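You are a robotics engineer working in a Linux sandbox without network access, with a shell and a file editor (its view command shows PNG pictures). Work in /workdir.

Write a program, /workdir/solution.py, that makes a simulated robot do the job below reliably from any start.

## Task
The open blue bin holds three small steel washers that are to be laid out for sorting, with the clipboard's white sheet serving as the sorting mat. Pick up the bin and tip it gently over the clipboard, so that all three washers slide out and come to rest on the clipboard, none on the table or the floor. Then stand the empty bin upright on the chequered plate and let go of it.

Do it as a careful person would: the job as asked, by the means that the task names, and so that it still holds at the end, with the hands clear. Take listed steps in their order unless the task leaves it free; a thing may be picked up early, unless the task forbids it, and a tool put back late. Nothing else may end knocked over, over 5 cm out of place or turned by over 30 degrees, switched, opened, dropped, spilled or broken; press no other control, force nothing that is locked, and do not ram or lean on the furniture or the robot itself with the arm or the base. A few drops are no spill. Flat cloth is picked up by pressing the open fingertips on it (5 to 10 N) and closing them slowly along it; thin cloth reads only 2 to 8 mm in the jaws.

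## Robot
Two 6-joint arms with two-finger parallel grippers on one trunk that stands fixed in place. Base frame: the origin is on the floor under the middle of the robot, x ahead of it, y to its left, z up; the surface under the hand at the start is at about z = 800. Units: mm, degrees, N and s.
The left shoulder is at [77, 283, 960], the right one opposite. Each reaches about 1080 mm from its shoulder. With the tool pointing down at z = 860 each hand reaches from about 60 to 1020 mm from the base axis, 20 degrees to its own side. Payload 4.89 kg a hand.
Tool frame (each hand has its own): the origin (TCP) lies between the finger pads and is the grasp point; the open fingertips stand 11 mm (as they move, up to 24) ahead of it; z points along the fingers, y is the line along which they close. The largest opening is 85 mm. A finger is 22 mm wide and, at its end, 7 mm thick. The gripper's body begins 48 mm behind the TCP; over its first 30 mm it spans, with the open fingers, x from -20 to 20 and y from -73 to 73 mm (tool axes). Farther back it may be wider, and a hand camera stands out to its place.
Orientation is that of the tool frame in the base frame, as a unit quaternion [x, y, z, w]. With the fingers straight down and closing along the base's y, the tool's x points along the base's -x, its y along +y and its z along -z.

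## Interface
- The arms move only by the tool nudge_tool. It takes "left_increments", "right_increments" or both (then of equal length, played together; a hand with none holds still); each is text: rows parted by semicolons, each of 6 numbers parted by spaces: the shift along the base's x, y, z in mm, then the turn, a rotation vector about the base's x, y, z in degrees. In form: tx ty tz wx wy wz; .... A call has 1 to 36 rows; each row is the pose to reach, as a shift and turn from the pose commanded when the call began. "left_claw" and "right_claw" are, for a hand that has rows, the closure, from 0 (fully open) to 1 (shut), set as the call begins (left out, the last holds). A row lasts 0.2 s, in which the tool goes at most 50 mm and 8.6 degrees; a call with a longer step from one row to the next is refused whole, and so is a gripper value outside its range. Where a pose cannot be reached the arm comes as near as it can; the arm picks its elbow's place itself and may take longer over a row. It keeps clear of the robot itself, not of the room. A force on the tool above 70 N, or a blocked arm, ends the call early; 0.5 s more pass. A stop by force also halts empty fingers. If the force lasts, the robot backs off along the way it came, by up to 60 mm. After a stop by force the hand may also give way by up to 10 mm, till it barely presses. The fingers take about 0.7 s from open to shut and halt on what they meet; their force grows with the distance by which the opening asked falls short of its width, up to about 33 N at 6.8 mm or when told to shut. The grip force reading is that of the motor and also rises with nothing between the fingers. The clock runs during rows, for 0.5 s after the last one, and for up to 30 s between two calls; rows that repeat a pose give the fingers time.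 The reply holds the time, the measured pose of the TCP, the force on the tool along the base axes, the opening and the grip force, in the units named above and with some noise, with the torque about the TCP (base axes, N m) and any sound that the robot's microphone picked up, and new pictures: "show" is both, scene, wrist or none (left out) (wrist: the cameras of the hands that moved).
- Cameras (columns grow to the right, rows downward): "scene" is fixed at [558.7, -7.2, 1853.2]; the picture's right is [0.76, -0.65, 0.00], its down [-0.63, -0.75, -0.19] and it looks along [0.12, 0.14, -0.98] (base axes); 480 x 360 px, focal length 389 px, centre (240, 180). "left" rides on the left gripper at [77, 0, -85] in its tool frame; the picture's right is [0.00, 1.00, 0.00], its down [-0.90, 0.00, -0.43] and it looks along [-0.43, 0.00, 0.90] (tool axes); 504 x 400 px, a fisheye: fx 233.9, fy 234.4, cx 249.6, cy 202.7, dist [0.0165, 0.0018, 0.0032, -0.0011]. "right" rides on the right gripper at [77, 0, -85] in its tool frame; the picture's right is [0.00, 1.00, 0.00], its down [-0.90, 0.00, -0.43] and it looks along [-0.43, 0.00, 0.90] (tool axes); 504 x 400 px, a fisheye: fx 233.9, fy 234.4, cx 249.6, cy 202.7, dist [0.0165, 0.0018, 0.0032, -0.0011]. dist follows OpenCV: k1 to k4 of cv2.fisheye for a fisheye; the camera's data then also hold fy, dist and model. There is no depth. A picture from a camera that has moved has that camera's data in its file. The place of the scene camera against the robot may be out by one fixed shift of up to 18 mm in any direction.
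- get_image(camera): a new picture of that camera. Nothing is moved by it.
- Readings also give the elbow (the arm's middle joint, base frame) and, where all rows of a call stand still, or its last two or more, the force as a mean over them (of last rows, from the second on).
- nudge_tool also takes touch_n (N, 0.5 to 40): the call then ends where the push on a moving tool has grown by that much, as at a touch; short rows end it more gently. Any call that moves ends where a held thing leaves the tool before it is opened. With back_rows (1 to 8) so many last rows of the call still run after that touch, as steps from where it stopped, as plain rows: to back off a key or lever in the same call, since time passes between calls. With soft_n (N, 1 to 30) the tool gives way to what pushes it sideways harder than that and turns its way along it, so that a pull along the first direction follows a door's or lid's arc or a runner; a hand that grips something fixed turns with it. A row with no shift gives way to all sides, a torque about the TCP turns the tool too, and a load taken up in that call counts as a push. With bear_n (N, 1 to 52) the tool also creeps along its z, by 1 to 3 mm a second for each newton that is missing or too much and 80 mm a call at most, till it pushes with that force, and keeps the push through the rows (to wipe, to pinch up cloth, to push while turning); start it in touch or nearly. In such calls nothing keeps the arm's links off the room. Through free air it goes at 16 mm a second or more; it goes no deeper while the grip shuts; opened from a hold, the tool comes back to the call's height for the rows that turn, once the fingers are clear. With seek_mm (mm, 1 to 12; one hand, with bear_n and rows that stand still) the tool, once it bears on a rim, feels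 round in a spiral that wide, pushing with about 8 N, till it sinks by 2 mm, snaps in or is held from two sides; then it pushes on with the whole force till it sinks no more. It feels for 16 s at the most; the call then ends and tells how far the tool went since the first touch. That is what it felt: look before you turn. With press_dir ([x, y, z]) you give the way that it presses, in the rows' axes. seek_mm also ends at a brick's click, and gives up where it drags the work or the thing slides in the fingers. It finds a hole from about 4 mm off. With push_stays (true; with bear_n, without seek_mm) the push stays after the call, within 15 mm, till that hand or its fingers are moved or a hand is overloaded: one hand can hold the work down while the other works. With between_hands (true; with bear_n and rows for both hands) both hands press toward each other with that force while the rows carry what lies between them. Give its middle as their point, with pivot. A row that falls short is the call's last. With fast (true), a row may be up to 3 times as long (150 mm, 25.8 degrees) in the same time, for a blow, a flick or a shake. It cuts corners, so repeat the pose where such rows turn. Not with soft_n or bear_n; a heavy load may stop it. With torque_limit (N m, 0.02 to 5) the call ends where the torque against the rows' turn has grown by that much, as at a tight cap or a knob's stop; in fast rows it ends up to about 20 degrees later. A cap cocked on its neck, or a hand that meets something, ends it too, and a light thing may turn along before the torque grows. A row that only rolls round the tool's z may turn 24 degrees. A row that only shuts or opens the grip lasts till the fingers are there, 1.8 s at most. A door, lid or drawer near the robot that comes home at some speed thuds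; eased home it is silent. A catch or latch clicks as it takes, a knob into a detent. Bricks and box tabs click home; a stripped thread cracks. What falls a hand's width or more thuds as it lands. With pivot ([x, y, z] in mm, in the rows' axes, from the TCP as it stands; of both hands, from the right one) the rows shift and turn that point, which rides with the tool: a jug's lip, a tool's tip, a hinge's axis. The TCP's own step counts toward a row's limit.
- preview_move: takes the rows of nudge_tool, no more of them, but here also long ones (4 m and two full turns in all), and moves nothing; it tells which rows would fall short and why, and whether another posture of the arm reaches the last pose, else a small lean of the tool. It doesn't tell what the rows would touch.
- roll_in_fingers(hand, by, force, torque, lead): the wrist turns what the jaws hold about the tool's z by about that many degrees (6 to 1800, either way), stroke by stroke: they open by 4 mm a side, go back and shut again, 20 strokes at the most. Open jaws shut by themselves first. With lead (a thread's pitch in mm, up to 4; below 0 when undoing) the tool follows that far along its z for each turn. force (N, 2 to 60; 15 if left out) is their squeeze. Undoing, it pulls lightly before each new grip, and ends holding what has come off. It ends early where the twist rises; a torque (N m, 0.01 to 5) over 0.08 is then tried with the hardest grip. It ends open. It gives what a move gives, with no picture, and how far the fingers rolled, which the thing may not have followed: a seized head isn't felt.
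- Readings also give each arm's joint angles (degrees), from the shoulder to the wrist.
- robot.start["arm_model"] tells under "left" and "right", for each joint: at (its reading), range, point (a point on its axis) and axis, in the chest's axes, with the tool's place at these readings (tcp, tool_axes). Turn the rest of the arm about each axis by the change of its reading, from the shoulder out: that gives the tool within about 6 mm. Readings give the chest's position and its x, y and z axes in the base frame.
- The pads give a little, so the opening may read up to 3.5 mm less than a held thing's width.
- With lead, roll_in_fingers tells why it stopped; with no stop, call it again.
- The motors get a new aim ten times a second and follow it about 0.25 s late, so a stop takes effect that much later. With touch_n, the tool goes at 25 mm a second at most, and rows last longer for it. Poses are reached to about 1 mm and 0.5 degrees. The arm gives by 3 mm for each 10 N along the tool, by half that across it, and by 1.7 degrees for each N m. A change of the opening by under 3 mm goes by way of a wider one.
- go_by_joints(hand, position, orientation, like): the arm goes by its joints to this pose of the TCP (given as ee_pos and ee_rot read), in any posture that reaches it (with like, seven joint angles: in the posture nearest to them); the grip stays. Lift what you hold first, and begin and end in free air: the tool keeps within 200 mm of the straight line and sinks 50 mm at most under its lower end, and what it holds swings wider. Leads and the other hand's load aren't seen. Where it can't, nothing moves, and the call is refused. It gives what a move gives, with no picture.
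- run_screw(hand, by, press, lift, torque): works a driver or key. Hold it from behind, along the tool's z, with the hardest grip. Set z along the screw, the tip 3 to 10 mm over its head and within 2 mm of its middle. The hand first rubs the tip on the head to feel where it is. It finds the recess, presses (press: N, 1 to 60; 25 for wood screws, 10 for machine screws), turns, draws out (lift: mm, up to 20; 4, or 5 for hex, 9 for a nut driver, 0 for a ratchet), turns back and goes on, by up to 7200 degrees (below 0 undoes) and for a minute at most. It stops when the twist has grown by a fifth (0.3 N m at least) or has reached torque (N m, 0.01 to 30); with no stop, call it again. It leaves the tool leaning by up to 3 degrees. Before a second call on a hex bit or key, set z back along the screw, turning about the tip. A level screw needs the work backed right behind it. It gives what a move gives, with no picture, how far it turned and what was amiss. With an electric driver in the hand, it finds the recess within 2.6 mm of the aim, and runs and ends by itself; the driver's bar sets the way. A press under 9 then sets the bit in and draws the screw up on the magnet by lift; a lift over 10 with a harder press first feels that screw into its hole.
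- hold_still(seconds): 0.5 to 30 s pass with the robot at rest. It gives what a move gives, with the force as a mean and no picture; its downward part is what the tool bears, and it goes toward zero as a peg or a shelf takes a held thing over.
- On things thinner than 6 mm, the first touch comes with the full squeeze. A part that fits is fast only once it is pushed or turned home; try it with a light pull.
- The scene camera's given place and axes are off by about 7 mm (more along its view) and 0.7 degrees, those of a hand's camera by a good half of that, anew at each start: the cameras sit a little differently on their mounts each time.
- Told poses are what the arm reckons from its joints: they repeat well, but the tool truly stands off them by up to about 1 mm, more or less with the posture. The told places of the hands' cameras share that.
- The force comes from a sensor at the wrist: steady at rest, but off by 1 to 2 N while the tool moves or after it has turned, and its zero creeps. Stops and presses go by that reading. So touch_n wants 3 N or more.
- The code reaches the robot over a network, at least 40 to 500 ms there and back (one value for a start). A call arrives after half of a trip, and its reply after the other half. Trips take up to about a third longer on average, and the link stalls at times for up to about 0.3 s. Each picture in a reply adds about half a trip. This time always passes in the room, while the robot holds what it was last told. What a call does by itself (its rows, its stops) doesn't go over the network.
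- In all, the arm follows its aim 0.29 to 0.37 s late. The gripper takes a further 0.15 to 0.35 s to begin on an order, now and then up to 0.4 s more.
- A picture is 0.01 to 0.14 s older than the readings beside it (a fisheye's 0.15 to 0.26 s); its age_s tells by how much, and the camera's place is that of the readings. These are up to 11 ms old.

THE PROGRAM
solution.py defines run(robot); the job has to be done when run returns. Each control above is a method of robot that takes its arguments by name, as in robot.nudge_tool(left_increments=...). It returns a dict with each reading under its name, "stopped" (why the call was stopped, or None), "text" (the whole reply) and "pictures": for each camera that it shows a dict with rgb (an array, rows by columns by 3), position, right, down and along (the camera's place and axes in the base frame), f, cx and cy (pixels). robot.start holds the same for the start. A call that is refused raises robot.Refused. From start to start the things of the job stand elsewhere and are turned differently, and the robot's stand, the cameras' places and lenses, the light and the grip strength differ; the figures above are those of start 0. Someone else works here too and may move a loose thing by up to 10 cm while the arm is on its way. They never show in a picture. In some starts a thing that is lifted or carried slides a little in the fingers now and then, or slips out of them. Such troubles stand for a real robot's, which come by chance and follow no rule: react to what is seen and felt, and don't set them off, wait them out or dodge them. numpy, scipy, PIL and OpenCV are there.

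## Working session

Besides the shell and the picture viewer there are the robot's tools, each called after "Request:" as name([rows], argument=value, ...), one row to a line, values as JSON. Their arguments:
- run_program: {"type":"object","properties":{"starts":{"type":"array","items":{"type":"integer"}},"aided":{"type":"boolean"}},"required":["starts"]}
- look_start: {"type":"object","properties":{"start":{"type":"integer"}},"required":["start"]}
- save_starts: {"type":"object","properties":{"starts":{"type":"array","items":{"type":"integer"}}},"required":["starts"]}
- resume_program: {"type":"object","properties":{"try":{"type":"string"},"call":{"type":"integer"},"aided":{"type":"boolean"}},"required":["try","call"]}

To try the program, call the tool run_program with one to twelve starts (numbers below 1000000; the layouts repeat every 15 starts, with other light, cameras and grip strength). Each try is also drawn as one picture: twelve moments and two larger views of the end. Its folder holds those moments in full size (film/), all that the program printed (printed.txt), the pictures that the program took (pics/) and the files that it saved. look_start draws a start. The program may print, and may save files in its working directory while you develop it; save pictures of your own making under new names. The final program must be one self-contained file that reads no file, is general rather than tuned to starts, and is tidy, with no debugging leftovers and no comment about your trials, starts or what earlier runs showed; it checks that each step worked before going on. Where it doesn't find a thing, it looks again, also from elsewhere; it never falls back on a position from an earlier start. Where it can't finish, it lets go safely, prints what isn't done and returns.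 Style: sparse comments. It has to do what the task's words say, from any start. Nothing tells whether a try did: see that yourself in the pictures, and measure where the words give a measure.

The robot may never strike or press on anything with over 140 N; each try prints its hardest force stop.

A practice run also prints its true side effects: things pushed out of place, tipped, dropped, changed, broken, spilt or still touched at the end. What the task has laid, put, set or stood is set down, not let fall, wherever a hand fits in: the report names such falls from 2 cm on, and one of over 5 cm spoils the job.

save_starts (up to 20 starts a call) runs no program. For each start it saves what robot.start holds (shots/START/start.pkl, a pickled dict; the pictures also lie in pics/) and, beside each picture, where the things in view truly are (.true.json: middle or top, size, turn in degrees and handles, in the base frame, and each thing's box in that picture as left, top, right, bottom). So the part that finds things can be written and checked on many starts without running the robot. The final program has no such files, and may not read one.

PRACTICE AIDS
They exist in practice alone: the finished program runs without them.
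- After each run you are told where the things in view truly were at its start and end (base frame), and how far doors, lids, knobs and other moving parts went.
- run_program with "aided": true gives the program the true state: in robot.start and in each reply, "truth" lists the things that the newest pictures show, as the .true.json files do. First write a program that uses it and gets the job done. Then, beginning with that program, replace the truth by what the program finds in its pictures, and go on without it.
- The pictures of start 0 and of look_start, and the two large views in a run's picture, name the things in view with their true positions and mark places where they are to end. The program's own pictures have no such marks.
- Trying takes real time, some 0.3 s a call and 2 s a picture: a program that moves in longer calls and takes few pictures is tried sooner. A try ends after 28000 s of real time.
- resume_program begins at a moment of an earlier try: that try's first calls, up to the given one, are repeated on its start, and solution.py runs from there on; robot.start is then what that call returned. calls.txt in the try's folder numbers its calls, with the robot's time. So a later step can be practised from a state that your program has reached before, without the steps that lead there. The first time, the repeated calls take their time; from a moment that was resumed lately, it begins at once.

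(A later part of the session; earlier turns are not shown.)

```bash
cd /workdir && cat solution.py | sed -n 620,1199p
```

```text
            tools = direct.copy()
            tools[:, 2, 3] += rise * np.sqrt(np.sin(np.pi * t[:, 0]).clip(0))
            cost = self.cost(tools[1:]) + rise / 500
            if standing is not None and cost < IMPOSSIBLE:
                spheres = arm_at(self.hand, joints_for(self.hand, tools[1:])[0])[1]
                fingers = apply(tools[1:], [[0, -45, 0], [0, 45, 0]])
                gap = min((gap_to_bin(standing, spheres) - RADII).min(), gap_to_bin(standing, fingers).min() - 18)
                cost += IMPOSSIBLE if gap < 3 else max(0, 1 - gap / 25)
            options.append((cost, tools[1:]))
        return min(options, key=lambda option: option[0])

    def carry(self, grip, start, end):
        best = IMPOSSIBLE, None
        for detours in ((0,), (-120, 120, -240, 240)):
            for long_way in (0, 1):
                for detour in detours:
                    bins, cost = carrying(start, end, long_way, detour)
                    if cost < best[0]:
                        best = min(best, (cost + self.cost(bins @ grip, bins), bins), key=lambda option: option[0])
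            if best[0] < IMPOSSIBLE:
                break
        return best

    def hover(self, standing, grip):
        """A pose clear of the bin's rim: straight off it or back along the fingers, whichever is easier."""
        options = standing @ shift(z=HOVER) @ grip, standing @ grip @ shift(z=-HOVER / max(-grip[2, 2], 0.6))
        return min(options, key=lambda pose: self.cost(pose[None]))

    def overlook(self, sheet, lean):
        """A tool pose from which the hand's camera looks down on the sheet."""
        outward = -self.inward(sheet)
        R = turn(2, np.degrees(np.arctan2(outward[1], outward[0]))) @ turn(1, -lean) @ DOWN
        return frame(R, sheet[:3, 3]) @ shift(-77, 0, -190 - 2 * lean)

    def inward(self, pose):
        way = (PAN_AXIS * [1, OUTWARD[self.hand], 0] - pose[:3, 3]) * [1, 1, 0]
        return way / norm(way)

    def standing_places(self, grip, plate):
        """Reachable poses on the plate, best first: on its middle and along it where that can be done."""
        options = []
        for short in range(0, 61, 12):
            for angle in range(0, 360, 15):
                pose = flat(*(plate[:3, 3] + short * self.inward(plate)), yaw_of(plate) + angle)
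                bins = np.array([shift(z=CARRY - PLATE_TOP) @ pose, pose])
                askew = min(abs(wrap(angle, 180)), 45)
                cost = self.cost(bins @ grip, bins) + short / 7 + (askew > 0) * (2 + askew / 30)
                if cost < IMPOSSIBLE:
                    options.append((cost, pose))
            if options and min(cost for cost, _ in options) < (short + 12) / 7:
                break
        return sorted(options, key=lambda option: option[0])

    def to_plate(self, grip, start, places):
        """Cost and carrying path to above the best of these places."""
        best = IMPOSSIBLE, None
        for cost, pose in places[:12]:
            if cost >= best[0]:
                break
            more, bins = self.carry(grip, start, shift(z=CARRY - PLATE_TOP) @ pose)
            best = min(best, (cost + more, bins), key=lambda option: option[0])
        return best

    def to_home(self, grip, start, home):
        """Cost and carrying path to the home pose, or to the nearest turn of it that can be reached."""
        for angle in sorted(range(-180, 180, 30), key=abs):
            pose = flat(*home[:2, 3], TABLE, yaw_of(home) + angle)
            if self.cost(pose[None] @ grip, pose[None]) < IMPOSSIBLE:
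                cost, bins = self.carry(grip, start, shift(z=CARRY - TABLE) @ pose)
                if bins is not None:
                    return cost + abs(angle) / 15, bins
        return IMPOSSIBLE, None

    def to_sheet(self, grip, start, sheet, places, bound=IMPOSSIBLE):
        """Cost, carrying path, and direction and lag of the pour, with the way on to the plate counted in."""
        options = []
        for yaw in yaw_of(start) + np.arange(0, 360, 15):
            for lag in (0, 80, 160, 260):
                way = yaw, lag * self.inward(sheet)
                bins = pouring(sheet, *way, np.linspace(0, LAST_TILT, 13))
                cost = self.cost(bins @ grip, bins)
                across = np.cos(np.radians(yaw - yaw_of(sheet))) ** 2
                overhang = max(0, self.nearest - apply(bins[0], [-BIN_L, 0, 0])[0])
                options.append((cost + lag / 80 + across / 5 + (overhang / 50) ** 2, way, bins[0]))
                if cost < 1:
                    break
        best = bound, None, None
        floor = places[0][0] if places else STUCK
        for cost, way, over in sorted(options, key=lambda option: option[0]):
            if cost + floor >= best[0]:
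                break
            more, bins = self.carry(grip, start, over)
            if cost + more + floor < best[0]:
                more += min(self.to_plate(grip, over, places)[0], STUCK)
                best = min(best, (cost + more, bins, way), key=lambda option: option[0])
        return best


def choose_grasp(standing, home, sheet, plate, post, poured):
    """Cost, planner and grasp that do the rest of the job most easily or, failing that, take the bin home."""
    lift = np.array([standing, *levelling(standing)])
    options = []
    for hand in HANDS:
        planner = Planner(hand, post, (standing, sheet, plate))
        for side, (along, lean, strain), reverse in product((1, -1), GRASPS, (False, True)):
            grip = flat(0, 0, 0, 180 * reverse) @ grasp(side, along, lean)
            cost = planner.cost(np.array([planner.hover(standing, grip), *lift @ grip]), np.array([standing, *lift]))
            if cost < IMPOSSIBLE:
                options.append((cost + strain + 4 * reverse, planner, grip))
    best = IMPOSSIBLE, None, None
    for cost, planner, grip in sorted(options, key=lambda option: option[0]):
        if cost >= best[0]:
            break
        places = planner.standing_places(grip, plate)
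        if poured:
            more, bins = planner.to_plate(grip, lift[-1], places)
        else:
            more, bins, _ = planner.to_sheet(grip, lift[-1], sheet, places, best[0] - cost)
        if bins is None and best[0] > cost + 2 * STUCK:
            more = 2 * STUCK + min(planner.to_home(grip, lift[-1], home)[0], STUCK)
        if cost + more < best[0] - 1e-6:
            best = cost + more, planner, grip
    return best


class Unfinished(Exception):
    """The job cannot go on."""


class Regrasp(Exception):
    """The hand is empty; the bin has to be looked for and picked up anew."""


CAMERAS = ("scene", *HANDS)
AJAR = 0.4
BRINK, EMPTYING = 76, 114  # tilts at which the front wall still holds the washers back, and lets them go
SURE = 0.25  # score of a flat thing that is seen beyond doubt


class Job:
    def __init__(self, robot):
        self.robot, self.state = robot, robot.start
        self.bin = self.sheet = self.plate = self.post = self.home = self.tipped_yaw = None
        self.planner = self.grip = self.first_grip = self.gripper = None
        self.camera_shift = {hand: np.zeros(3) for hand in HANDS}
        self.poured = self.placed = False
        self.washers = self.tips = 0

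    # Motion

    def tool(self, hand=None):
        hand = hand or self.planner.hand
        return frame(Rotation.from_quat(self.state[f"{hand}_ee_rot"]).as_matrix(), self.state[f"{hand}_ee_pos"])

    def gap(self):
        return self.state[f"{self.planner.hand}_finger_gap"]

    def holding(self):
        return 1 < self.gap() < 12

    def follow(self, poses, hand=None, mm=35.0, degrees=6.0, claw=None, **guards):
        """Move through the poses; returns why the move ended early, or None."""
        hand = hand or self.planner.hand
        path = [self.tool(hand)]
        for pose in poses:
            path.extend(line(path[-1], pose, mm, degrees))
        path = path[1:]
        while path:
            start, rows = self.tool(hand), []
            while path and len(rows) < 36 and norm(rotvec(start, path[0])) < 172:
                goal = path.pop(0)
                rows.append(" ".join(f"{v:.2f}" for v in (*goal[:3, 3] - start[:3, 3], *rotvec(start, goal))))
            order = {f"{hand}_increments": "; ".join(rows), **({} if claw is None else {f"{hand}_claw": claw})}
            try:
                self.state = self.robot.nudge_tool(**order, **guards)
            except self.robot.Refused as refusal:
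                return f"refused: {refusal}"
            if self.state["stopped"]:
                return self.state["stopped"]
            distance, angle = apart(self.tool(hand), goal)
            if distance > 10 or angle > 5:
                return "fell short"
        return None

    def set_claw(self, closure):
        self.follow([self.tool()] * 4, claw=closure)

    def travel(self, planner, goal, claw=None):
        """Take an empty hand to a pose through free air; while no way is clear, draw it up and in."""
        for spare in (2, 1, 0):
            start = self.tool(planner.hand)
            cost, path = planner.free_move(start, goal, self.bin)
            if cost < IMPOSSIBLE or not spare:
                return self.follow(path, planner.hand, 45, 8, claw)
            self.follow([shift(*40 * planner.inward(start) + [0, 0, 60]) @ start], planner.hand, claw=claw)

    def park(self, hand):
        goal = arm_at(hand, PARKED[None])[0][0]
        known = [pose for pose in (self.bin, self.sheet, self.plate, goal) if pose is not None]
        for _ in range(3):
            if apart(self.tool(hand), goal)[0] < 15 or not self.travel(Planner(hand, self.post, known), goal):
                return
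        raise Unfinished(f"the {hand} hand could not be moved out of the way")

    # Seeing

    def view(self, camera, picture):
        arms = []
        for hand in HANDS:
            tool, spheres = arm_at(hand, np.delete(self.state[f"{hand}_joint angles"], 2)[None])
            arms += [np.column_stack([spheres[0], RADII]), [*apply(tool[0], [0, 0, -25]), 50]]
        if camera in HANDS:
            correction = self.tool(camera)[:3, :3] @ self.camera_shift[camera]
            picture = {**picture, "position": picture["position"] + correction}
        in_hand = self.grip is not None and camera == self.planner.hand
        return View(picture, np.vstack(arms), self.gripper if in_hand else None)

    def look(self, camera):
        return self.view(camera, self.robot.get_image(camera=camera)["pictures"][camera])

    def look_around(self):
        return [self.look(camera) for camera in CAMERAS]

    def survey(self, views):
        """Find what is missing; where something stays unseen, look again from elsewhere."""
        for outlook in (None, (15, 620, 330), (-25, 700, 230), "last"):
            if self.bin is None:
                pose, quality = find_bin(views, self.tipped_yaw)
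                self.bin = pose if quality > 0.45 else None
            for name, kind in FLATS.items():
                if getattr(self, name) is None:
                    score, pose = find_flat(kind, views)
                    setattr(self, name, pose if score > SURE else None)
            if self.post is None:
                self.post = find_post(views)
            missing = [name for name in ("bin", *FLATS) if getattr(self, name) is None]
            if not missing:
                return
            if outlook == "last":
                raise Unfinished("could not find the " + " or the ".join(missing))
            for hand in HANDS:
                if outlook is None:
                    self.park(hand)
                else:
                    yaw, x, y = np.multiply(outlook, [OUTWARD[hand], 1, OUTWARD[hand]])
                    self.follow([frame(turn(2, yaw) @ turn(1, -20) @ DOWN, [x, y, 1230])], hand)
            views = self.look_around()

    def track(self, name, views):
        """Update the pose of the sheet or the plate, or forget it if in doubt; returns how far it has moved."""
        kind, old = FLATS[name], getattr(self, name)
        if old is None:
            return np.inf
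        stayed, pose = refine_flat(kind, views, old, 12)
        moved, elsewhere = find_flat(kind, views, old[:2, 3], 112)
        if moved > stayed + 0.12:
            pose = elsewhere if moved > SURE else None
        elif stayed < SURE:
            pose = old if stayed > -0.2 else None
        setattr(self, name, pose)
        return np.inf if pose is None else moved_by(old, pose, kind.period)

    def refit_bin(self):
        """Refit the resting bin from the hand's camera; returns how far it was from where it was thought to be."""
        old = self.bin
        outline = Outline(self.look(self.planner.hand), apply(old, BIN_MIDDLE), 300)
        pose, quality = fit_bin([outline], old, STANDING if tilt_of(old) < 45 else ON_END, BIN_MIDDLE)
        if quality < 0.45:
            self.bin = None
            return np.inf
        self.bin = pose
        return moved_by(old, pose)

    def held(self):
        return self.tool() @ inv(self.grip)

    def check_hold(self, view):
        """Measure anew how the bin sits in the fingers."""
        expected, pivot = self.held(), self.grip[:3, 3]
        outlines = [Outline(view, apply(expected, BIN_MIDDLE), 400)]
        pose, quality = fit_bin(outlines, expected, IN_FINGERS, pivot)
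        if quality < 0.6:
            for angle in (-40, -20, 20, 40):
                R = turn(1, angle)
                retry = fit_bin(outlines, expected @ frame(R, pivot - R @ pivot), IN_FINGERS, pivot)
                pose, quality = max((pose, quality), retry, key=lambda fit: fit[1])
        if quality > 0.4:
            self.grip = inv(pose) @ self.tool()
        if quality < 0.6 or apart(pose, expected)[0] > 20:
            self.carry([self.held()])  # reads the fingers afresh

    def over_home(self):
        return moved_by(self.home, flat(*self.held()[:2, 3], TABLE, yaw_of(self.held()))) < 45

    def slid(self, mm, degrees):
        return self.grip[2, 3] - self.first_grip[2, 3] > mm or apart(self.grip, self.first_grip)[1] > degrees

    def poor_hold(self):
        """Whether the bin had better be gripped anew; sooner where it can be set down at once."""
        return self.slid(13, 10) if self.over_home() else not self.poured and self.slid(24, 20)

    def inspect(self, name):
        """Check the hold, and return how far the sheet or the plate has moved."""
        views = self.look_around()
        self.check_hold(views[CAMERAS.index(self.planner.hand)])
        distance = self.track(name, views)
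        if distance == np.inf:
            self.start_over()
        return distance

    # Handling the bin

    def plan_grasp(self):
        """Choose the hand and the grasp; if they cannot end the job, turn the bin's home so that others can."""
        def plan(standing):
            return choose_grasp(standing, self.home, self.sheet, self.plate, self.post, self.poured)

        if self.first_grip is None:
            self.home = flat(*self.bin[:2, 3], TABLE, yaw_of(self.bin))
        cost, planner, grip = plan(self.bin)
        if cost >= STUCK:
            turned = (self.home @ flat(0, 0, 0, angle) for angle in sorted(range(-180, 180, 45), key=abs))
            better = next((pose for pose in turned if plan(pose)[0] < STUCK), None)
            if better is not None:
                self.home = better
                cost, planner, grip = plan(self.bin)
            elif self.poured or cost >= 2 * STUCK:
                raise Unfinished("the bin cannot be brought to the " + ("plate" if self.poured else "clipboard"))
        if planner is None:
            raise Unfinished("no grasp of the bin is within reach")
        return planner, grip

    def pick_up(self):
        planner, grip = self.plan_grasp()
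        self.planner, self.placed = planner, False
        self.park(other(planner.hand))
        if self.travel(planner, planner.hover(self.bin, grip), AJAR):
            raise Regrasp
        off = self.refit_bin()
        if off > 30:
            raise Regrasp
        upright = tilt_of(self.bin) < 45
        path = [planner.hover(self.bin, grip), *(self.bin @ shift(z=z) @ grip for z in (16, -22 if upright else 4))]
        if off > 8:
            self.follow(path[:1], mm=20)
        touched = self.follow(path[1:], mm=5, touch_n=4)
        short = (inv(self.bin) @ self.tool())[2, 3] - grip[2, 3]
        if short > 22 or self.refit_bin() > 12:
            self.follow(path[:1])
            raise Regrasp

        self.set_claw(1.0)
        view, tool = self.look(planner.hand), self.tool()
        seen, quality = fit_bin([Outline(view, apply(self.bin, BIN_MIDDLE), 400)], self.bin, IN_FINGERS, grip[:3, 3])
        if quality < 0.45 or not self.holding():
            self.set_claw(AJAR)
            self.follow(path[:1])
            self.bin = None
            raise Regrasp
        # The fingers and the palm tell where the wall and the rim are, and so how far the camera is off.
        self.grip = inv(seen) @ tool
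        self.grip[1, 3] = grip[1, 3]
        if touched and tilt_of(seen) < 3:
            self.grip[2, 3] = np.median([self.grip[2, 3], grip[2, 3], tool[2, 3] - TABLE])
        self.camera_shift[planner.hand] += (inv(self.grip) @ inv(seen) @ tool)[:3, 3]
        self.first_grip, self.gripper, self.bin = self.grip, view.gripper, None

    def carry(self, bins, mm=45.0, degrees=8.0, **guards):
        """Move the held bin through the poses; if it falls, get clear of it."""
        stopped = self.follow(np.asarray(bins) @ self.grip, mm=mm, degrees=degrees, **guards)
        if self.gap() >= 12:
            self.set_claw(1.0)
        if not self.holding():
            self.bin, self.grip = self.held(), None
            self.tipped_yaw = yaw_of(self.bin)
            if self.gap() >= 12:
                self.set_claw(AJAR)
            self.follow([shift(*70 * self.bin[:3, 2] + [0, 0, 30]) @ self.tool()], mm=15)
            self.park(self.planner.hand)
            self.bin = None
            raise Regrasp
        return stopped

    def transport(self, bins):
        """Carry the bin in short legs, checking the hold between them; returns whether it arrived."""
        *legs, last = np.array_split(bins, 1 + len(bins) // 10)
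        for leg in legs:
            stopped = self.carry(leg)
            self.check_hold(self.look(self.planner.hand))
            if stopped or leg[-1][2, 3] - apply(self.held(), BIN_CORNERS)[:, 2].min() > 20:
                return False
        return not self.carry(last)

    def level(self):
        """Bring the bin level at carrying height, unless it is there; returns that pose."""
        path = levelling(self.held())
        distance, angle = apart(self.held(), path[-1])
        if distance > 8 or angle > 5:
            self.carry(path, mm=15)
        return path[-1]

    def lower(self, surface):
        """Lower the bin, level, till it touches a surface at about that height; returns whether it did."""
        for _ in range(2):
            pose, lowest = levelling(self.held())[-1], apply(self.held(), BIN_CORNERS)[:, 2].min()
            path = [shift(z=height - CARRY) @ pose for height in (min(lowest, CARRY), surface - 12)]
            touched = self.carry(path, mm=4, degrees=2, touch_n=4)
            if not touched or self.held()[2, 3] < surface + 12:
                break
        return bool(touched)

    def release(self):
        self.bin, grip, self.grip = self.held(), self.grip, None
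        self.set_claw(AJAR)
        self.follow([self.planner.hover(self.bin, grip)], mm=15)

    def set_aside(self):
        """Stand the bin at its home and let go."""
        if tilt_of(self.held()) > 20:
            self.level()
        for _ in range(3):
            bins = None if self.over_home() else self.planner.to_home(self.grip, self.level(), self.home)[1]
            if bins is None:
                break
            arrived = self.transport(bins)
            self.check_hold(self.look(self.planner.hand))
            if arrived:
                break
        self.lower(TABLE)
        self.release()

    def start_over(self):
        self.set_aside()
        raise Regrasp

    # Steps of the job

    def bring_to_sheet(self):
        """Carry the bin to where the pour begins; returns the pour's direction and lag."""
        self.level()
        self.inspect("sheet")
        for _ in range(4):
            if self.poor_hold():
                break
            places = self.planner.standing_places(self.grip, self.plate)
            _, bins, way = self.planner.to_sheet(self.grip, self.level(), self.sheet, places)
            if bins is None:
                break
            arrived = self.transport(bins)
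            if self.inspect("sheet") < 20 and arrived and not self.poor_hold():
                return way
        self.start_over()

    def tip(self, way, first, last, step, lift=0.0, dwell=0, **guards):
        tilts = [*np.linspace(first, last, 2 + int(abs(last - first) / step))[1:], *[last] * dwell]
        return self.carry(shift(z=lift) @ pouring(self.sheet, *way, tilts), mm=30, **guards)

    def steepest(self, way, first, wanted):
        """The steepest tilt, up to the wanted one, that the arm can give the bin as it is now held."""
        for last in range(wanted, first, -1):
            bins = pouring(self.sheet, *way, np.linspace(first, last, 9))
            if self.planner.cost(bins @ self.grip, bins) < IMPOSSIBLE:
                return last
        return first

    def pour(self):
        """One try at tipping the washers out; it is broken off if the sheet moves or the hold grows poor."""
        way = self.bring_to_sheet()
        for first, last in ((0, 40), (40, BRINK)):
            stopped = self.tip(way, first, last, 4, touch_n=8)
            if self.inspect("sheet") > 20 or stopped:
                return
            if self.slid(32, 25) or self.steepest(way, last, EMPTYING) < EMPTYING:
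                self.start_over()
        for wanted in (119, 125):
            self.tip(way, BRINK, self.steepest(way, BRINK, wanted), 2, dwell=4, touch_n=8)
            self.check_hold(self.look(self.planner.hand))
            reached = tilt_of(self.held())
            self.tip(way, reached, BRINK, 5, lift=12)
            view = self.look(self.planner.hand)
            self.check_hold(view)
            self.washers = count_washers(view, self.sheet)
            self.tips += reached >= EMPTYING
            self.poured = self.washers >= 3 or self.tips > 0
            if self.washers >= 3:
                break
        self.tip(way, BRINK, 0, 7)

    def put_on_plate(self):
        self.level()
        self.inspect("plate")
        for _ in range(4):
            if self.poor_hold():
                break
            places = self.planner.standing_places(self.grip, self.plate)
            _, bins = self.planner.to_plate(self.grip, self.level(), places)
            if bins is None:
                break
            arrived = self.transport(bins)
            if self.inspect("plate") > 20 or not arrived:
                continue
            if not self.lower(PLATE_TOP):
                self.plate = None
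                break
            self.release()
            return
        self.start_over()

    def recount(self):
        """While washers are missing, look for them from above, at changing angles against the glare."""
        for lean in (20, 0, 40):
            if self.washers >= 3 or self.sheet is None:
                return
            pose = self.planner.overlook(self.sheet, lean)
            if self.planner.free_move(self.tool(), pose, self.bin)[0] < 3 and not self.travel(self.planner, pose):
                views = self.look_around()
                if self.track("sheet", views) < np.inf:
                    self.washers = max(self.washers, count_washers(views[CAMERAS.index(self.planner.hand)], self.sheet))

    def check_result(self):
        """Take the hand away and see whether the bin stands on the plate."""
        rested = self.bin
        if self.refit_bin() == np.inf:
            self.bin = rested
        self.recount()
        self.park(self.planner.hand)
        views = self.look_around()
        self.track("plate", views)
        outlines = [Outline(view, apply(self.bin, BIN_MIDDLE)) for view in views]
        pose, quality = fit_bin(outlines, self.bin, STANDING, BIN_MIDDLE)
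        if quality < 0.45 or moved_by(self.bin, pose) > 55:
            self.bin = None
        self.survey(views)
        off = np.abs(apply(inv(self.plate), self.bin[:3, 3]))
        self.placed = tilt_of(self.bin) < 8 and (off[:2] < PLATE - 22).all()

    def do(self):
        views = [self.view(camera, self.state["pictures"][camera]) for camera in CAMERAS]
        for _ in range(16):
            self.survey(views)
            try:
                self.pick_up()
                for _ in range(3):
                    if not self.poured:
                        self.pour()
                if not self.poured:
                    self.start_over()
                self.put_on_plate()
                self.check_result()
                self.poured = self.washers >= 3 or self.tips > 3  # else a washer may have stayed in the bin
                if self.placed and self.poured:
                    return
            except Regrasp:
                pass
            views = self.look_around()
            for name in FLATS:
                self.track(name, views)
        raise Unfinished("too many tries failed")

    def let_go(self):
        try:
            if self.grip is not None:
                self.set_aside()
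            if self.planner is not None:
                self.park(self.planner.hand)
        except (Regrasp, Unfinished):
            pass


def run(robot):
    job = Job(robot)
    try:
        job.do()
    except Unfinished as reason:
        job.let_go()
        print(f"Stopped: {reason}.")
    if job.washers < 3:
        print(f"Not done: only {job.washers} of the 3 washers were seen on the clipboard.")
    if not job.placed:
        print("Not done: the bin does not stand on the plate.")
```

```bash
cd /workdir && ls runs/023_start106 runs/023_start106/pics | head -80; cat runs/023_start106/printed.txt; cut -c1-200 runs/023_start106/calls.txt
```

```text
runs/023_start106:
calls.txt
film
film.png
pics
printed.txt
solution.py

runs/023_start106/pics:
000_left.json
000_left.png
000_right.json
000_right.png
000_scene.json
000_scene.png
006_left.json
006_left.png
010_left.json
010_left.png
012_left.json
012_left.png
015_scene.json
015_scene.png
016_left.json
016_left.png
017_right.json
017_right.png
019_left.json
019_left.png
022_scene.json
022_scene.png
023_left.json
023_left.png
024_right.json
024_right.png
026_scene.json
026_scene.png
027_left.json
027_left.png
028_right.json
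028_right.png
030_scene.json
030_scene.png
031_left.json
031_left.png
032_right.json
032_right.png
035_left.json
035_left.png
037_left.json
037_left.png
040_left.json
040_left.png
042_left.json
042_left.png
045_scene.json
045_scene.png
046_left.json
046_left.png
047_right.json
047_right.png
049_left.json
049_left.png
052_left.json
052_left.png
057_scene.json
057_scene.png
058_left.json
058_left.png
059_right.json
059_right.png
062_left.json
062_left.png
064_left.json
064_left.png
067_left.json
067_left.png
069_scene.json
069_scene.png
070_left.json
1 10.5 s nudge_tool
2 18.1 s nudge_tool
3 19.2 s nudge_tool
4 19.4 s get_image
5 20.5 s nudge_tool
6 24.5 s nudge_tool
7 24.6 s get_image
8 27.3 s nudge_tool
9 27.5 s get_image
10 29.6 s nudge_tool
11 29.7 s get_image
12 29.9 s get_image
13 30.2 s get_image
14 33.6 s nudge_tool
15 33.8 s get_image
16 36.3 s nudge_tool
17 36.5 s get_image
18 36.7 s get_image
19 36.9 s get_image
20 40.8 s nudge_tool
21 40.9 s get_image
22 41.2 s get_image
23 41.4 s get_image
24 45.3 s nudge_tool
25 45.4 s get_image
26 45.6 s get_image
27 45.9 s get_image
28 53.0 s nudge_tool
29 53.2 s get_image
30 55.7 s nudge_tool
31 55.9 s get_image
32 62.6 s nudge_tool
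33 62.7 s get_image
34 65.3 s nudge_tool
35 65.4 s get_image
36 68.8 s nudge_tool
37 69.0 s get_image
38 69.2 s get_image
39 69.5 s get_image
40 72.7 s nudge_tool
41 72.8 s get_image
42 75.3 s nudge_tool
43 75.5 s get_image
44 80.0 s nudge_tool
45 82.2 s nudge_tool
46 83.9 s nudge_tool
47 84.1 s get_image
48 84.3 s get_image
49 84.6 s get_image
50 89.2 s nudge_tool
51 89.3 s get_image
52 93.5 s nudge_tool
53 93.7 s get_image
54 96.2 s nudge_tool
55 96.3 s get_image
56 98.3 s nudge_tool
57 98.4 s get_image
58 98.6 s get_image
59 98.9 s get_image
60 101.8 s nudge_tool
61 101.9 s get_image
62 104.0 s nudge_tool
63 104.2 s get_image
64 104.4 s get_image
65 104.7 s get_image
66 108.6 s nudge_tool
67 108.7 s get_image
68 108.9 s get_image
69 109.2 s get_image
70 113.1 s nudge_tool
71 113.2 s get_image
72 113.4 s get_image
73 113.7 s get_image
74 120.8 s nudge_tool
75 120.9 s get_image
76 123.7 s nudge_tool
77 123.8 s get_image
78 127.0 s nudge_tool
79 127.1 s get_image
80 127.3 s get_image
81 127.6 s get_image
82 130.9 s nudge_tool
83 131.1 s get_image
84 133.8 s nudge_tool
85 133.9 s get_image
86 136.6 s nudge_tool
87 136.8 s get_image
88 139.5 s nudge_tool
89 139.6 s get_image
90 142.3 s nudge_tool
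91 142.4 s get_image
92 145.1 s nudge_tool
93 145.3 s get_image
94 145.5 s get_image
95 145.8 s get_image
96 149.3 s nudge_tool
97 151.5 s nudge_tool
98 153.6 s nudge_tool
99 153.7 s get_image
100 161.4 s nudge_tool
101 161.6 s get_image
102 161.8 s get_image
103 162.1 s get_image
```

View /workdir/runs/023_start106/film.png

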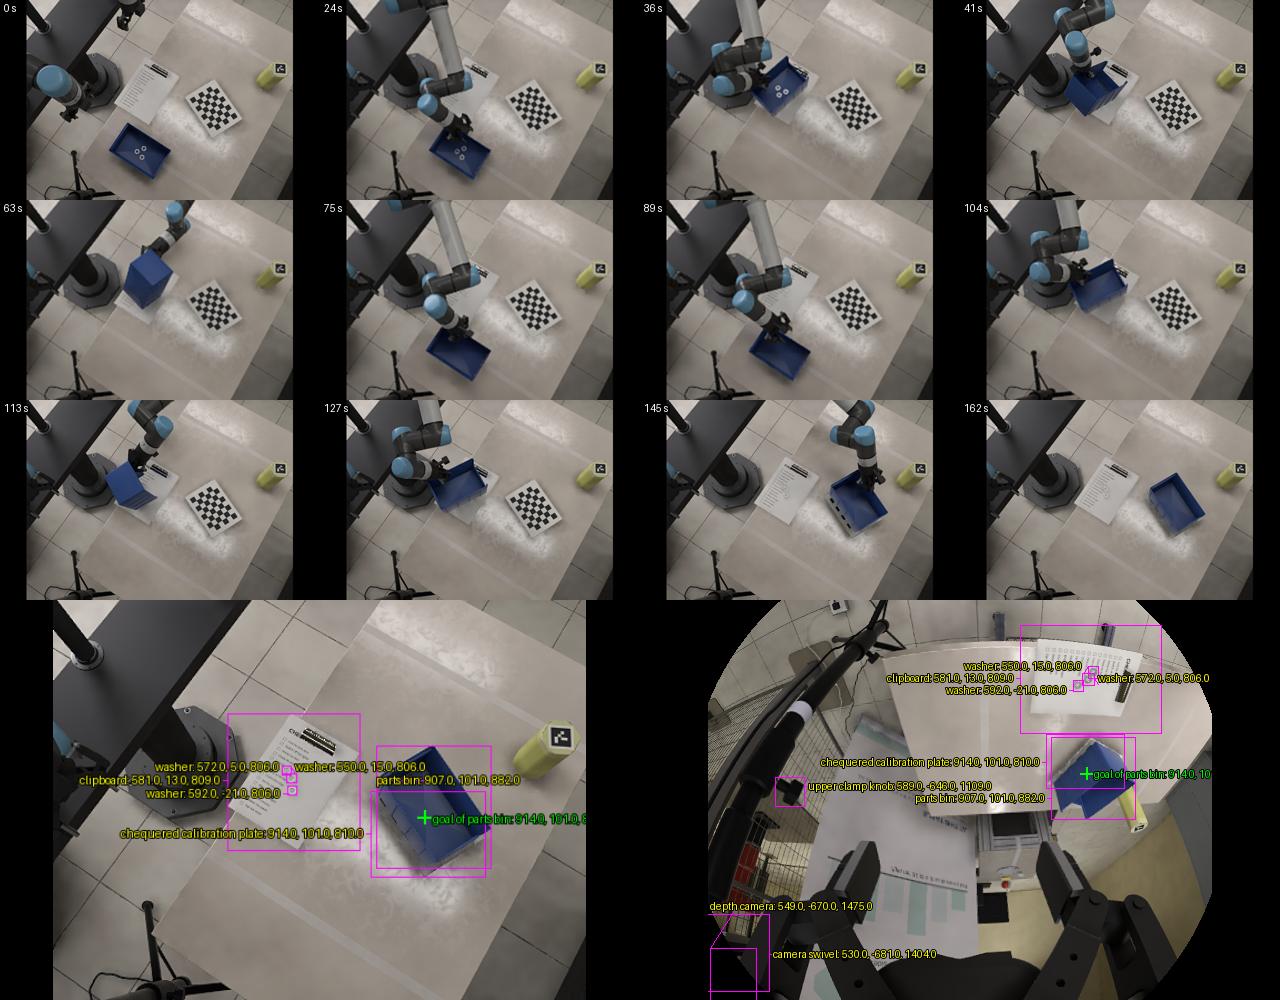

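View /workdir/runs/023_start108/film.png

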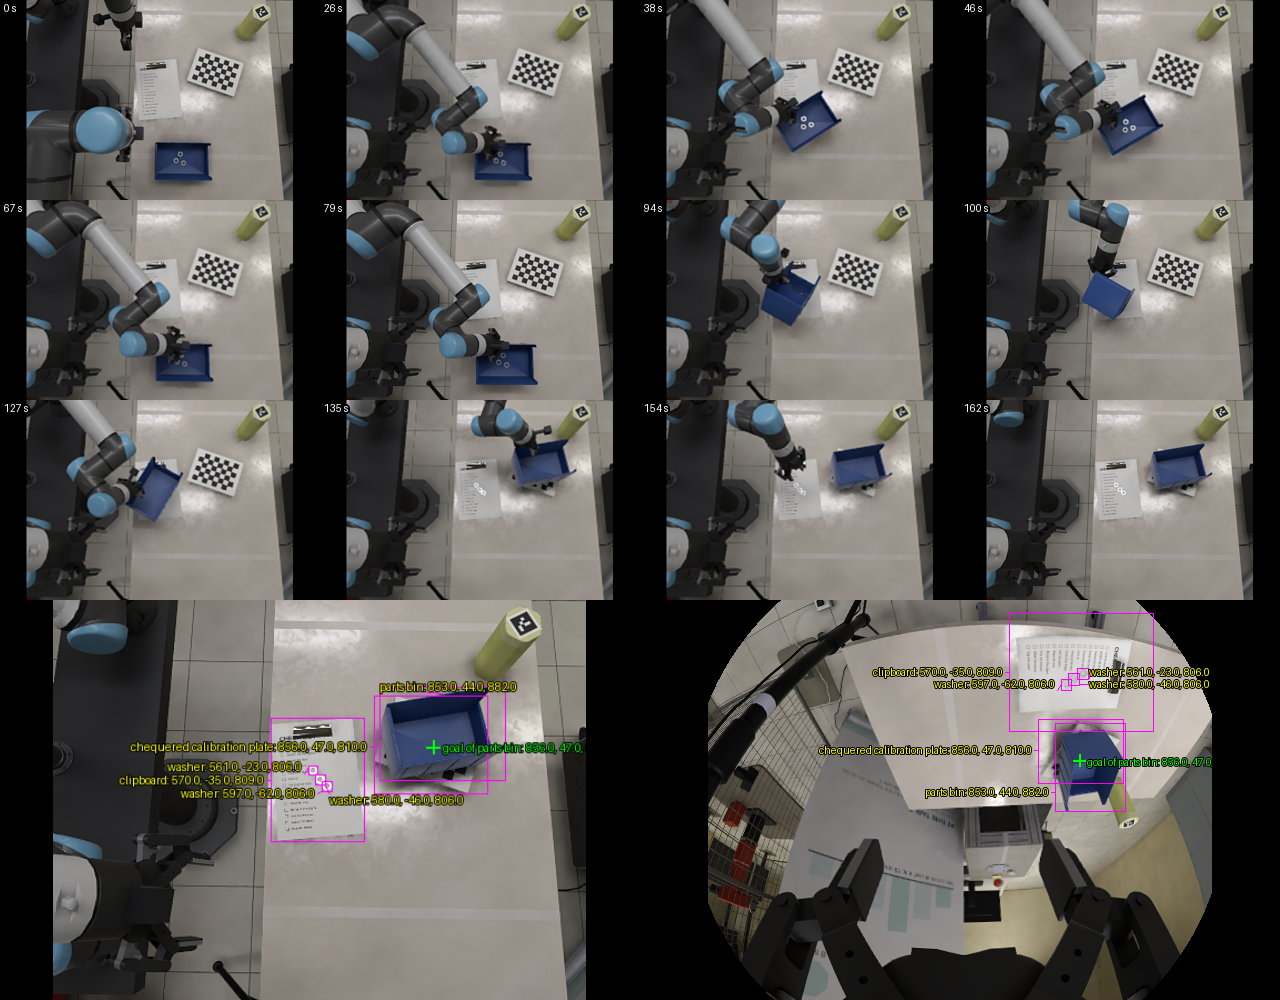

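```bash
cd /workdir && cat mont.py; cat final.py; cat build.sh; cat wdata.py; cat t_wash.py; cut -c1-200 runs/023_start108/calls.txt | grep -v get_image | tr '\n' ';'
```

```text
import sys,cv2,numpy as np,os
def mont(fs,out,cols=3,k=1):
    ims=[]
    for f in fs:
        im=cv2.imread(f) if isinstance(f,str) else f
        if k!=1: im=cv2.resize(im,None,fx=k,fy=k,interpolation=cv2.INTER_CUBIC if k>1 else cv2.INTER_AREA)
        if isinstance(f,str): cv2.putText(im,os.path.basename(f)[:-4],(3,15),0,.5,(0,255,255),1)
        ims.append(im)
    H=max(i.shape[0] for i in ims);W=max(i.shape[1] for i in ims)
    rows=-(-len(ims)//cols)
    M=np.zeros((rows*H,cols*W,3),'uint8')
    for n,i in enumerate(ims): M[n//cols*H:n//cols*H+i.shape[0],n%cols*W:n%cols*W+i.shape[1]]=i
    cv2.imwrite(out,M)
if __name__=='__main__':
    d=sys.argv[1]
    mont([f'{d}/pics/{n}.png' for n in sys.argv[4:]],'v/m.png',int(sys.argv[2]),float(sys.argv[3]))
import glob,re,ast
parts=[open(f).read().strip('\n') for f in sorted(glob.glob('src/[a-g]_*.py'))]
lines='\n\n\n'.join(parts).split('\n')
out=[]
for i,l in enumerate(lines):
    if l.strip().startswith('trace('):
        if lines[i-1].rstrip().endswith(':') and len(lines[i+1])-len(lines[i+1].lstrip())<len(l)-len(l.lstrip()):
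            if lines[i-1].strip().startswith('except'): out.append(l[:len(l)-len(l.lstrip())]+'pass')
            else: out.pop()
        continue
    out.append(l)
src='\n'.join(out)+'\n'
open('solution.py','w').write(src)
tree=ast.parse(src)
names=[n.id for n in ast.walk(tree) if isinstance(n,ast.Name) and isinstance(n.ctx,ast.Load)]+[n.attr for n in ast.walk(tree) if isinstance(n,ast.Attribute) and isinstance(n.ctx,ast.Load)]
for n in ast.walk(tree):
    if isinstance(n,(ast.FunctionDef,ast.ClassDef)) and n.name not in names and n.name not in('run','__init__'): print('unused def',n.name)
    if isinstance(n,ast.Attribute) and isinstance(n.ctx,ast.Store) and n.attr not in names: print('unused attr',n.attr)
    if isinstance(n,ast.FunctionDef):
        loads={m.id for m in ast.walk(n) if isinstance(m,ast.Name) and isinstance(m.ctx,ast.Load)}
        for m in ast.walk(n):
            if isinstance(m,ast.Name) and isinstance(m.ctx,ast.Store) and m.id not in loads and m.id!='_': print('unused local',n.name,m.id)
        for a in n.args.args:
            if a.arg not in loads and a.arg!='self': print('unused arg',n.name,a.arg)
for n in tree.body:
    if isinstance(n,ast.Assign):
        for m in ast.walk(n):
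            if isinstance(m,ast.Name) and isinstance(m.ctx,ast.Store) and m.id not in names: print('unused global',m.id)
for i,l in enumerate(out,1):
    if len(l)>120: print('long',i,len(l),l.strip()[:70])
print(len(out),'lines; trace' ,'trace' in src, 'truth' in src, 'open(' in src)
cat src/a_*.py src/b_*.py src/c_*.py src/d_*.py src/e_*.py src/f_*.py src/g_*.py 2>/dev/null > sol.py
cat sol.py dev_tail.py > solution.py
from sol import *
from cam import loadpic
from data import *
import pickle,glob,os,re
def shots(d):
    """hand pictures of a run in order with the readings at that call"""
    L=pickle.load(open(d+'/log.pkl','rb'))
    fs=[f for f in sorted(glob.glob(d+'/pics/*.png')) if not os.path.basename(f).startswith('000')]
    calls=[];last={}
    for n,name,k,r in L:
        last={**last,**r}
        if name=='get_image': calls.append((n,k,last))
    assert len(fs)==len(calls),(d,len(fs),len(calls))
    return [(n,k['camera'],f,r) for (n,k,r),f in zip(calls,fs)]
def marks(d,word):
    return [(int(l.split()[1][1:]),l) for l in open(d+'/trace.txt') if len(l.split())>2 and l.split()[2]==word]
def hand_of(d,n):
    return [l.split()[3] for m,l in marks(d,'grasp') if m<=n][-1]
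def arms_from(r):
    arms=[]
    for hand in HANDS:
        tool, spheres = arm_at(hand, np.delete(r[f"{hand}_joint angles"], 2)[None])
        arms += [np.column_stack([spheres[0], RADII]), [*apply(tool[0], [0, 0, -25]), 50]]
    return np.vstack(arms)
from wdata import *
from mont import mont
import sys
def rings(view, sheet):
    local = grid(160, 1.0)
    points = apply(sheet, local.reshape(-1,3) + [0,0,2]).reshape(local.shape)
    grey, seen = top_view(view, points)
    gy, gx = np.gradient(np.log(cv2.GaussianBlur(grey, (0, 0), SIG)))
    g = gx + 1j * gy
    field = g * g / (np.abs(g) ** 2 + EPS ** 2) * seen
    k = grid(16.5, 1.0) if 0 else np.dstack(np.meshgrid(np.arange(-16,17),np.arange(-16,17)))
    r = np.hypot(k[...,0],k[...,1]); radial = (k[...,0]+1j*k[...,1])**2/np.maximum(r,1)**2
    sc=[]
    for radius in (RO,RI):
        w = np.exp(-((r-radius)/WID)**2/2); w/=w.sum()
        sc.append(cv2.filter2D(field.real,-1,w*radial.real)+cv2.filter2D(field.imag,-1,w*radial.imag))
    score = np.minimum(*sc)*MIX+(1-MIX)*(sc[0]+sc[1])/2
    score*= within(local,-SHEET[0],SHEET[0],-SHEET[1],SHEET[1])
    pk=np.argwhere((score==cv2.dilate(score,disc(NMS)))&(score>0.05))
    pk=sorted(pk,key=lambda p:-score[tuple(p)])[:6]
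    return grey,score,pk,sc
SIG,EPS,RO,RI,WID,MIX,NMS=0.8,0.01,12,6.5,1.0,0.5,6
def sheet_at(d,n):
    l=[l for m,l in marks(d,'track')+marks(d,'find') if m<=n and ' sheet ' in l]
    l.sort(key=lambda s:float(s.split()[0]))
    m=re.findall(r'<([-\d]+) ([-\d]+) y([-\d]+)>',l[-1])[-1]
    return flat(float(m[0]),float(m[1]),SHEET_TOP,float(m[2]))
def dataset(pat):
    out=[]
    for d in sorted(glob.glob(pat)):
        S=shots(d);ws=marks(d,'washers')
        if not ws: continue
        n=ws[0][0];h=hand_of(d,n)
        i=[k for k,s in enumerate(S) if s[0]==n][0]
        mine=[k for k,s in enumerate(S) if s[1]==h]
        j=mine.index(i)
        sel=[('back',i),('neg',mine[j-2]),('neg',mine[j-3]),('neg',mine[j-5])]
        fin=[m for m,l in marks(d,'track') if m>n and ' sheet ' in l]
        if fin: sel.append(('final',[k for k in mine if S[k][0]<=fin[-1]][-1]))
        for kind,k in sel:
            out.append((d[-2:],kind,View(loadpic(S[k][2]),arms_from(S[k][3])),sheet_at(d,S[k][0])))
    return out
if __name__=='__main__':
    D=dataset(sys.argv[1]);ims=[]
    for name,kind,v,sh in D:
        grey,score,pk,sc=rings(v,sh)
        print(name,kind,[round(float(score[tuple(p)]),2) for p in pk])
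        if kind!='neg':
            im=cv2.cvtColor(np.clip(grey,0,255).astype('uint8'),cv2.COLOR_GRAY2BGR)
            im=cv2.resize(im,None,fx=2,fy=2,interpolation=cv2.INTER_CUBIC)
            for p in pk[:4]: cv2.putText(im,'%d'%(100*score[tuple(p)]),(2*int(p[1])-8,2*int(p[0])+4),0,.4,(0,0,255),1)
            c=np.mean(pk[:3],0).astype(int)*2; c=np.clip(c,120,520)
            ims.append(im[c[0]-120:c[0]+120,c[1]-120:c[1]+120])
    mont(ims,'v/m.png',6)
1 10.2 s nudge_tool;2 17.8 s nudge_tool;3 19.3 s nudge_tool;5 21.2 s nudge_tool;6 25.7 s nudge_tool;8 29.2 s nudge_tool;10 31.9 s nudge_tool;14 37.2 s nudge_tool;16 40.1 s nudge_tool;20 45.3 s nudge_tool;22 48.4 s nudge_tool;24 53.6 s nudge_tool;25 56.0 s nudge_tool;26 58.1 s nudge_tool;30 66.6 s nudge_tool;32 71.7 s nudge_tool;34 75.0 s nudge_tool;36 78.8 s nudge_tool;40 84.7 s nudge_tool;42 87.8 s nudge_tool;46 93.5 s nudge_tool;50 99.4 s nudge_tool;54 108.3 s nudge_tool;56 111.8 s nudge_tool;58 119.7 s nudge_tool;60 123.3 s nudge_tool;62 127.3 s nudge_tool;66 131.9 s nudge_tool;68 134.9 s nudge_tool;72 140.8 s nudge_tool;73 143.3 s nudge_tool;74 145.5 s nudge_tool;76 153.5 s nudge_tool;80 160.0 s nudge_tool;
```

```bash
cd /workdir && ls runs/023_start106/pics/*left.png | xargs -n1 basename | tr '\n' ' '; python3 mont.py runs/023_start106 4 0.8 012_left 016_left 023_left 027_left 031_left 035_left 037_left 040_left 042_left 046_left 049_left 052_left; cp v/m.png v/m106.png; ls runs/023_start108/pics/*left.png | xargs -n1 basename | tr '\n' ' '
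```

```text
000_left.png 006_left.png 010_left.png 012_left.png 016_left.png 019_left.png 023_left.png 027_left.png 031_left.png 035_left.png 037_left.png 040_left.png 042_left.png 046_left.png 049_left.png 052_left.png 058_left.png 062_left.png 064_left.png 067_left.png 070_left.png 073_left.png 077_left.png 081_left.png 085_left.png 089_left.png 091_left.png 094_left.png 097_left.png 099_left.png 102_left.png 104_left.png 107_left.png 110_left.png 116_left.png 119_left.png 000_left.png 006_left.png 010_left.png 012_left.png 016_left.png 019_left.png 023_left.png 026_left.png 029_left.png 035_left.png 039_left.png 042_left.png 044_left.png 048_left.png 052_left.png 055_left.png 060_left.png 065_left.png 069_left.png 071_left.png 074_left.png 076_left.png 080_left.png 083_left.png 087_left.png 093_left.png 097_left.png 101_left.png 
```

View /workdir/v/m106.png

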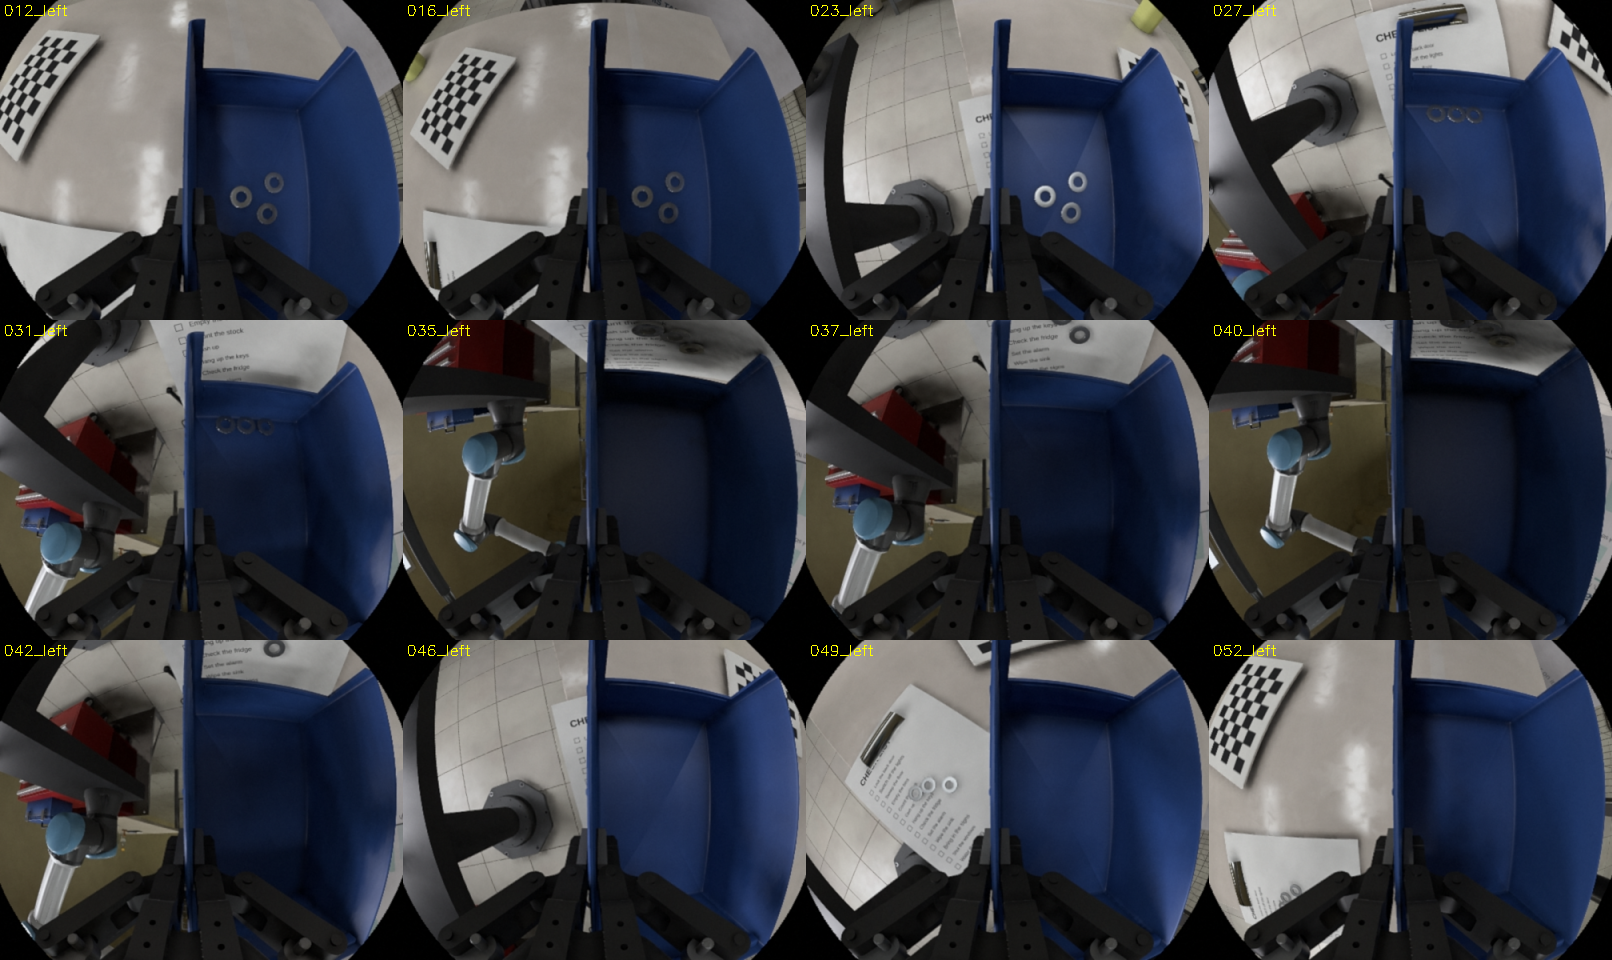

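```bash
cd /workdir && python3 mont.py runs/023_start108 4 0.8 012_left 016_left 019_left 023_left 026_left 029_left 044_left 048_left 069_left 071_left 076_left 097_left; cp v/m.png v/m108.png
```

```text
(no output)
```

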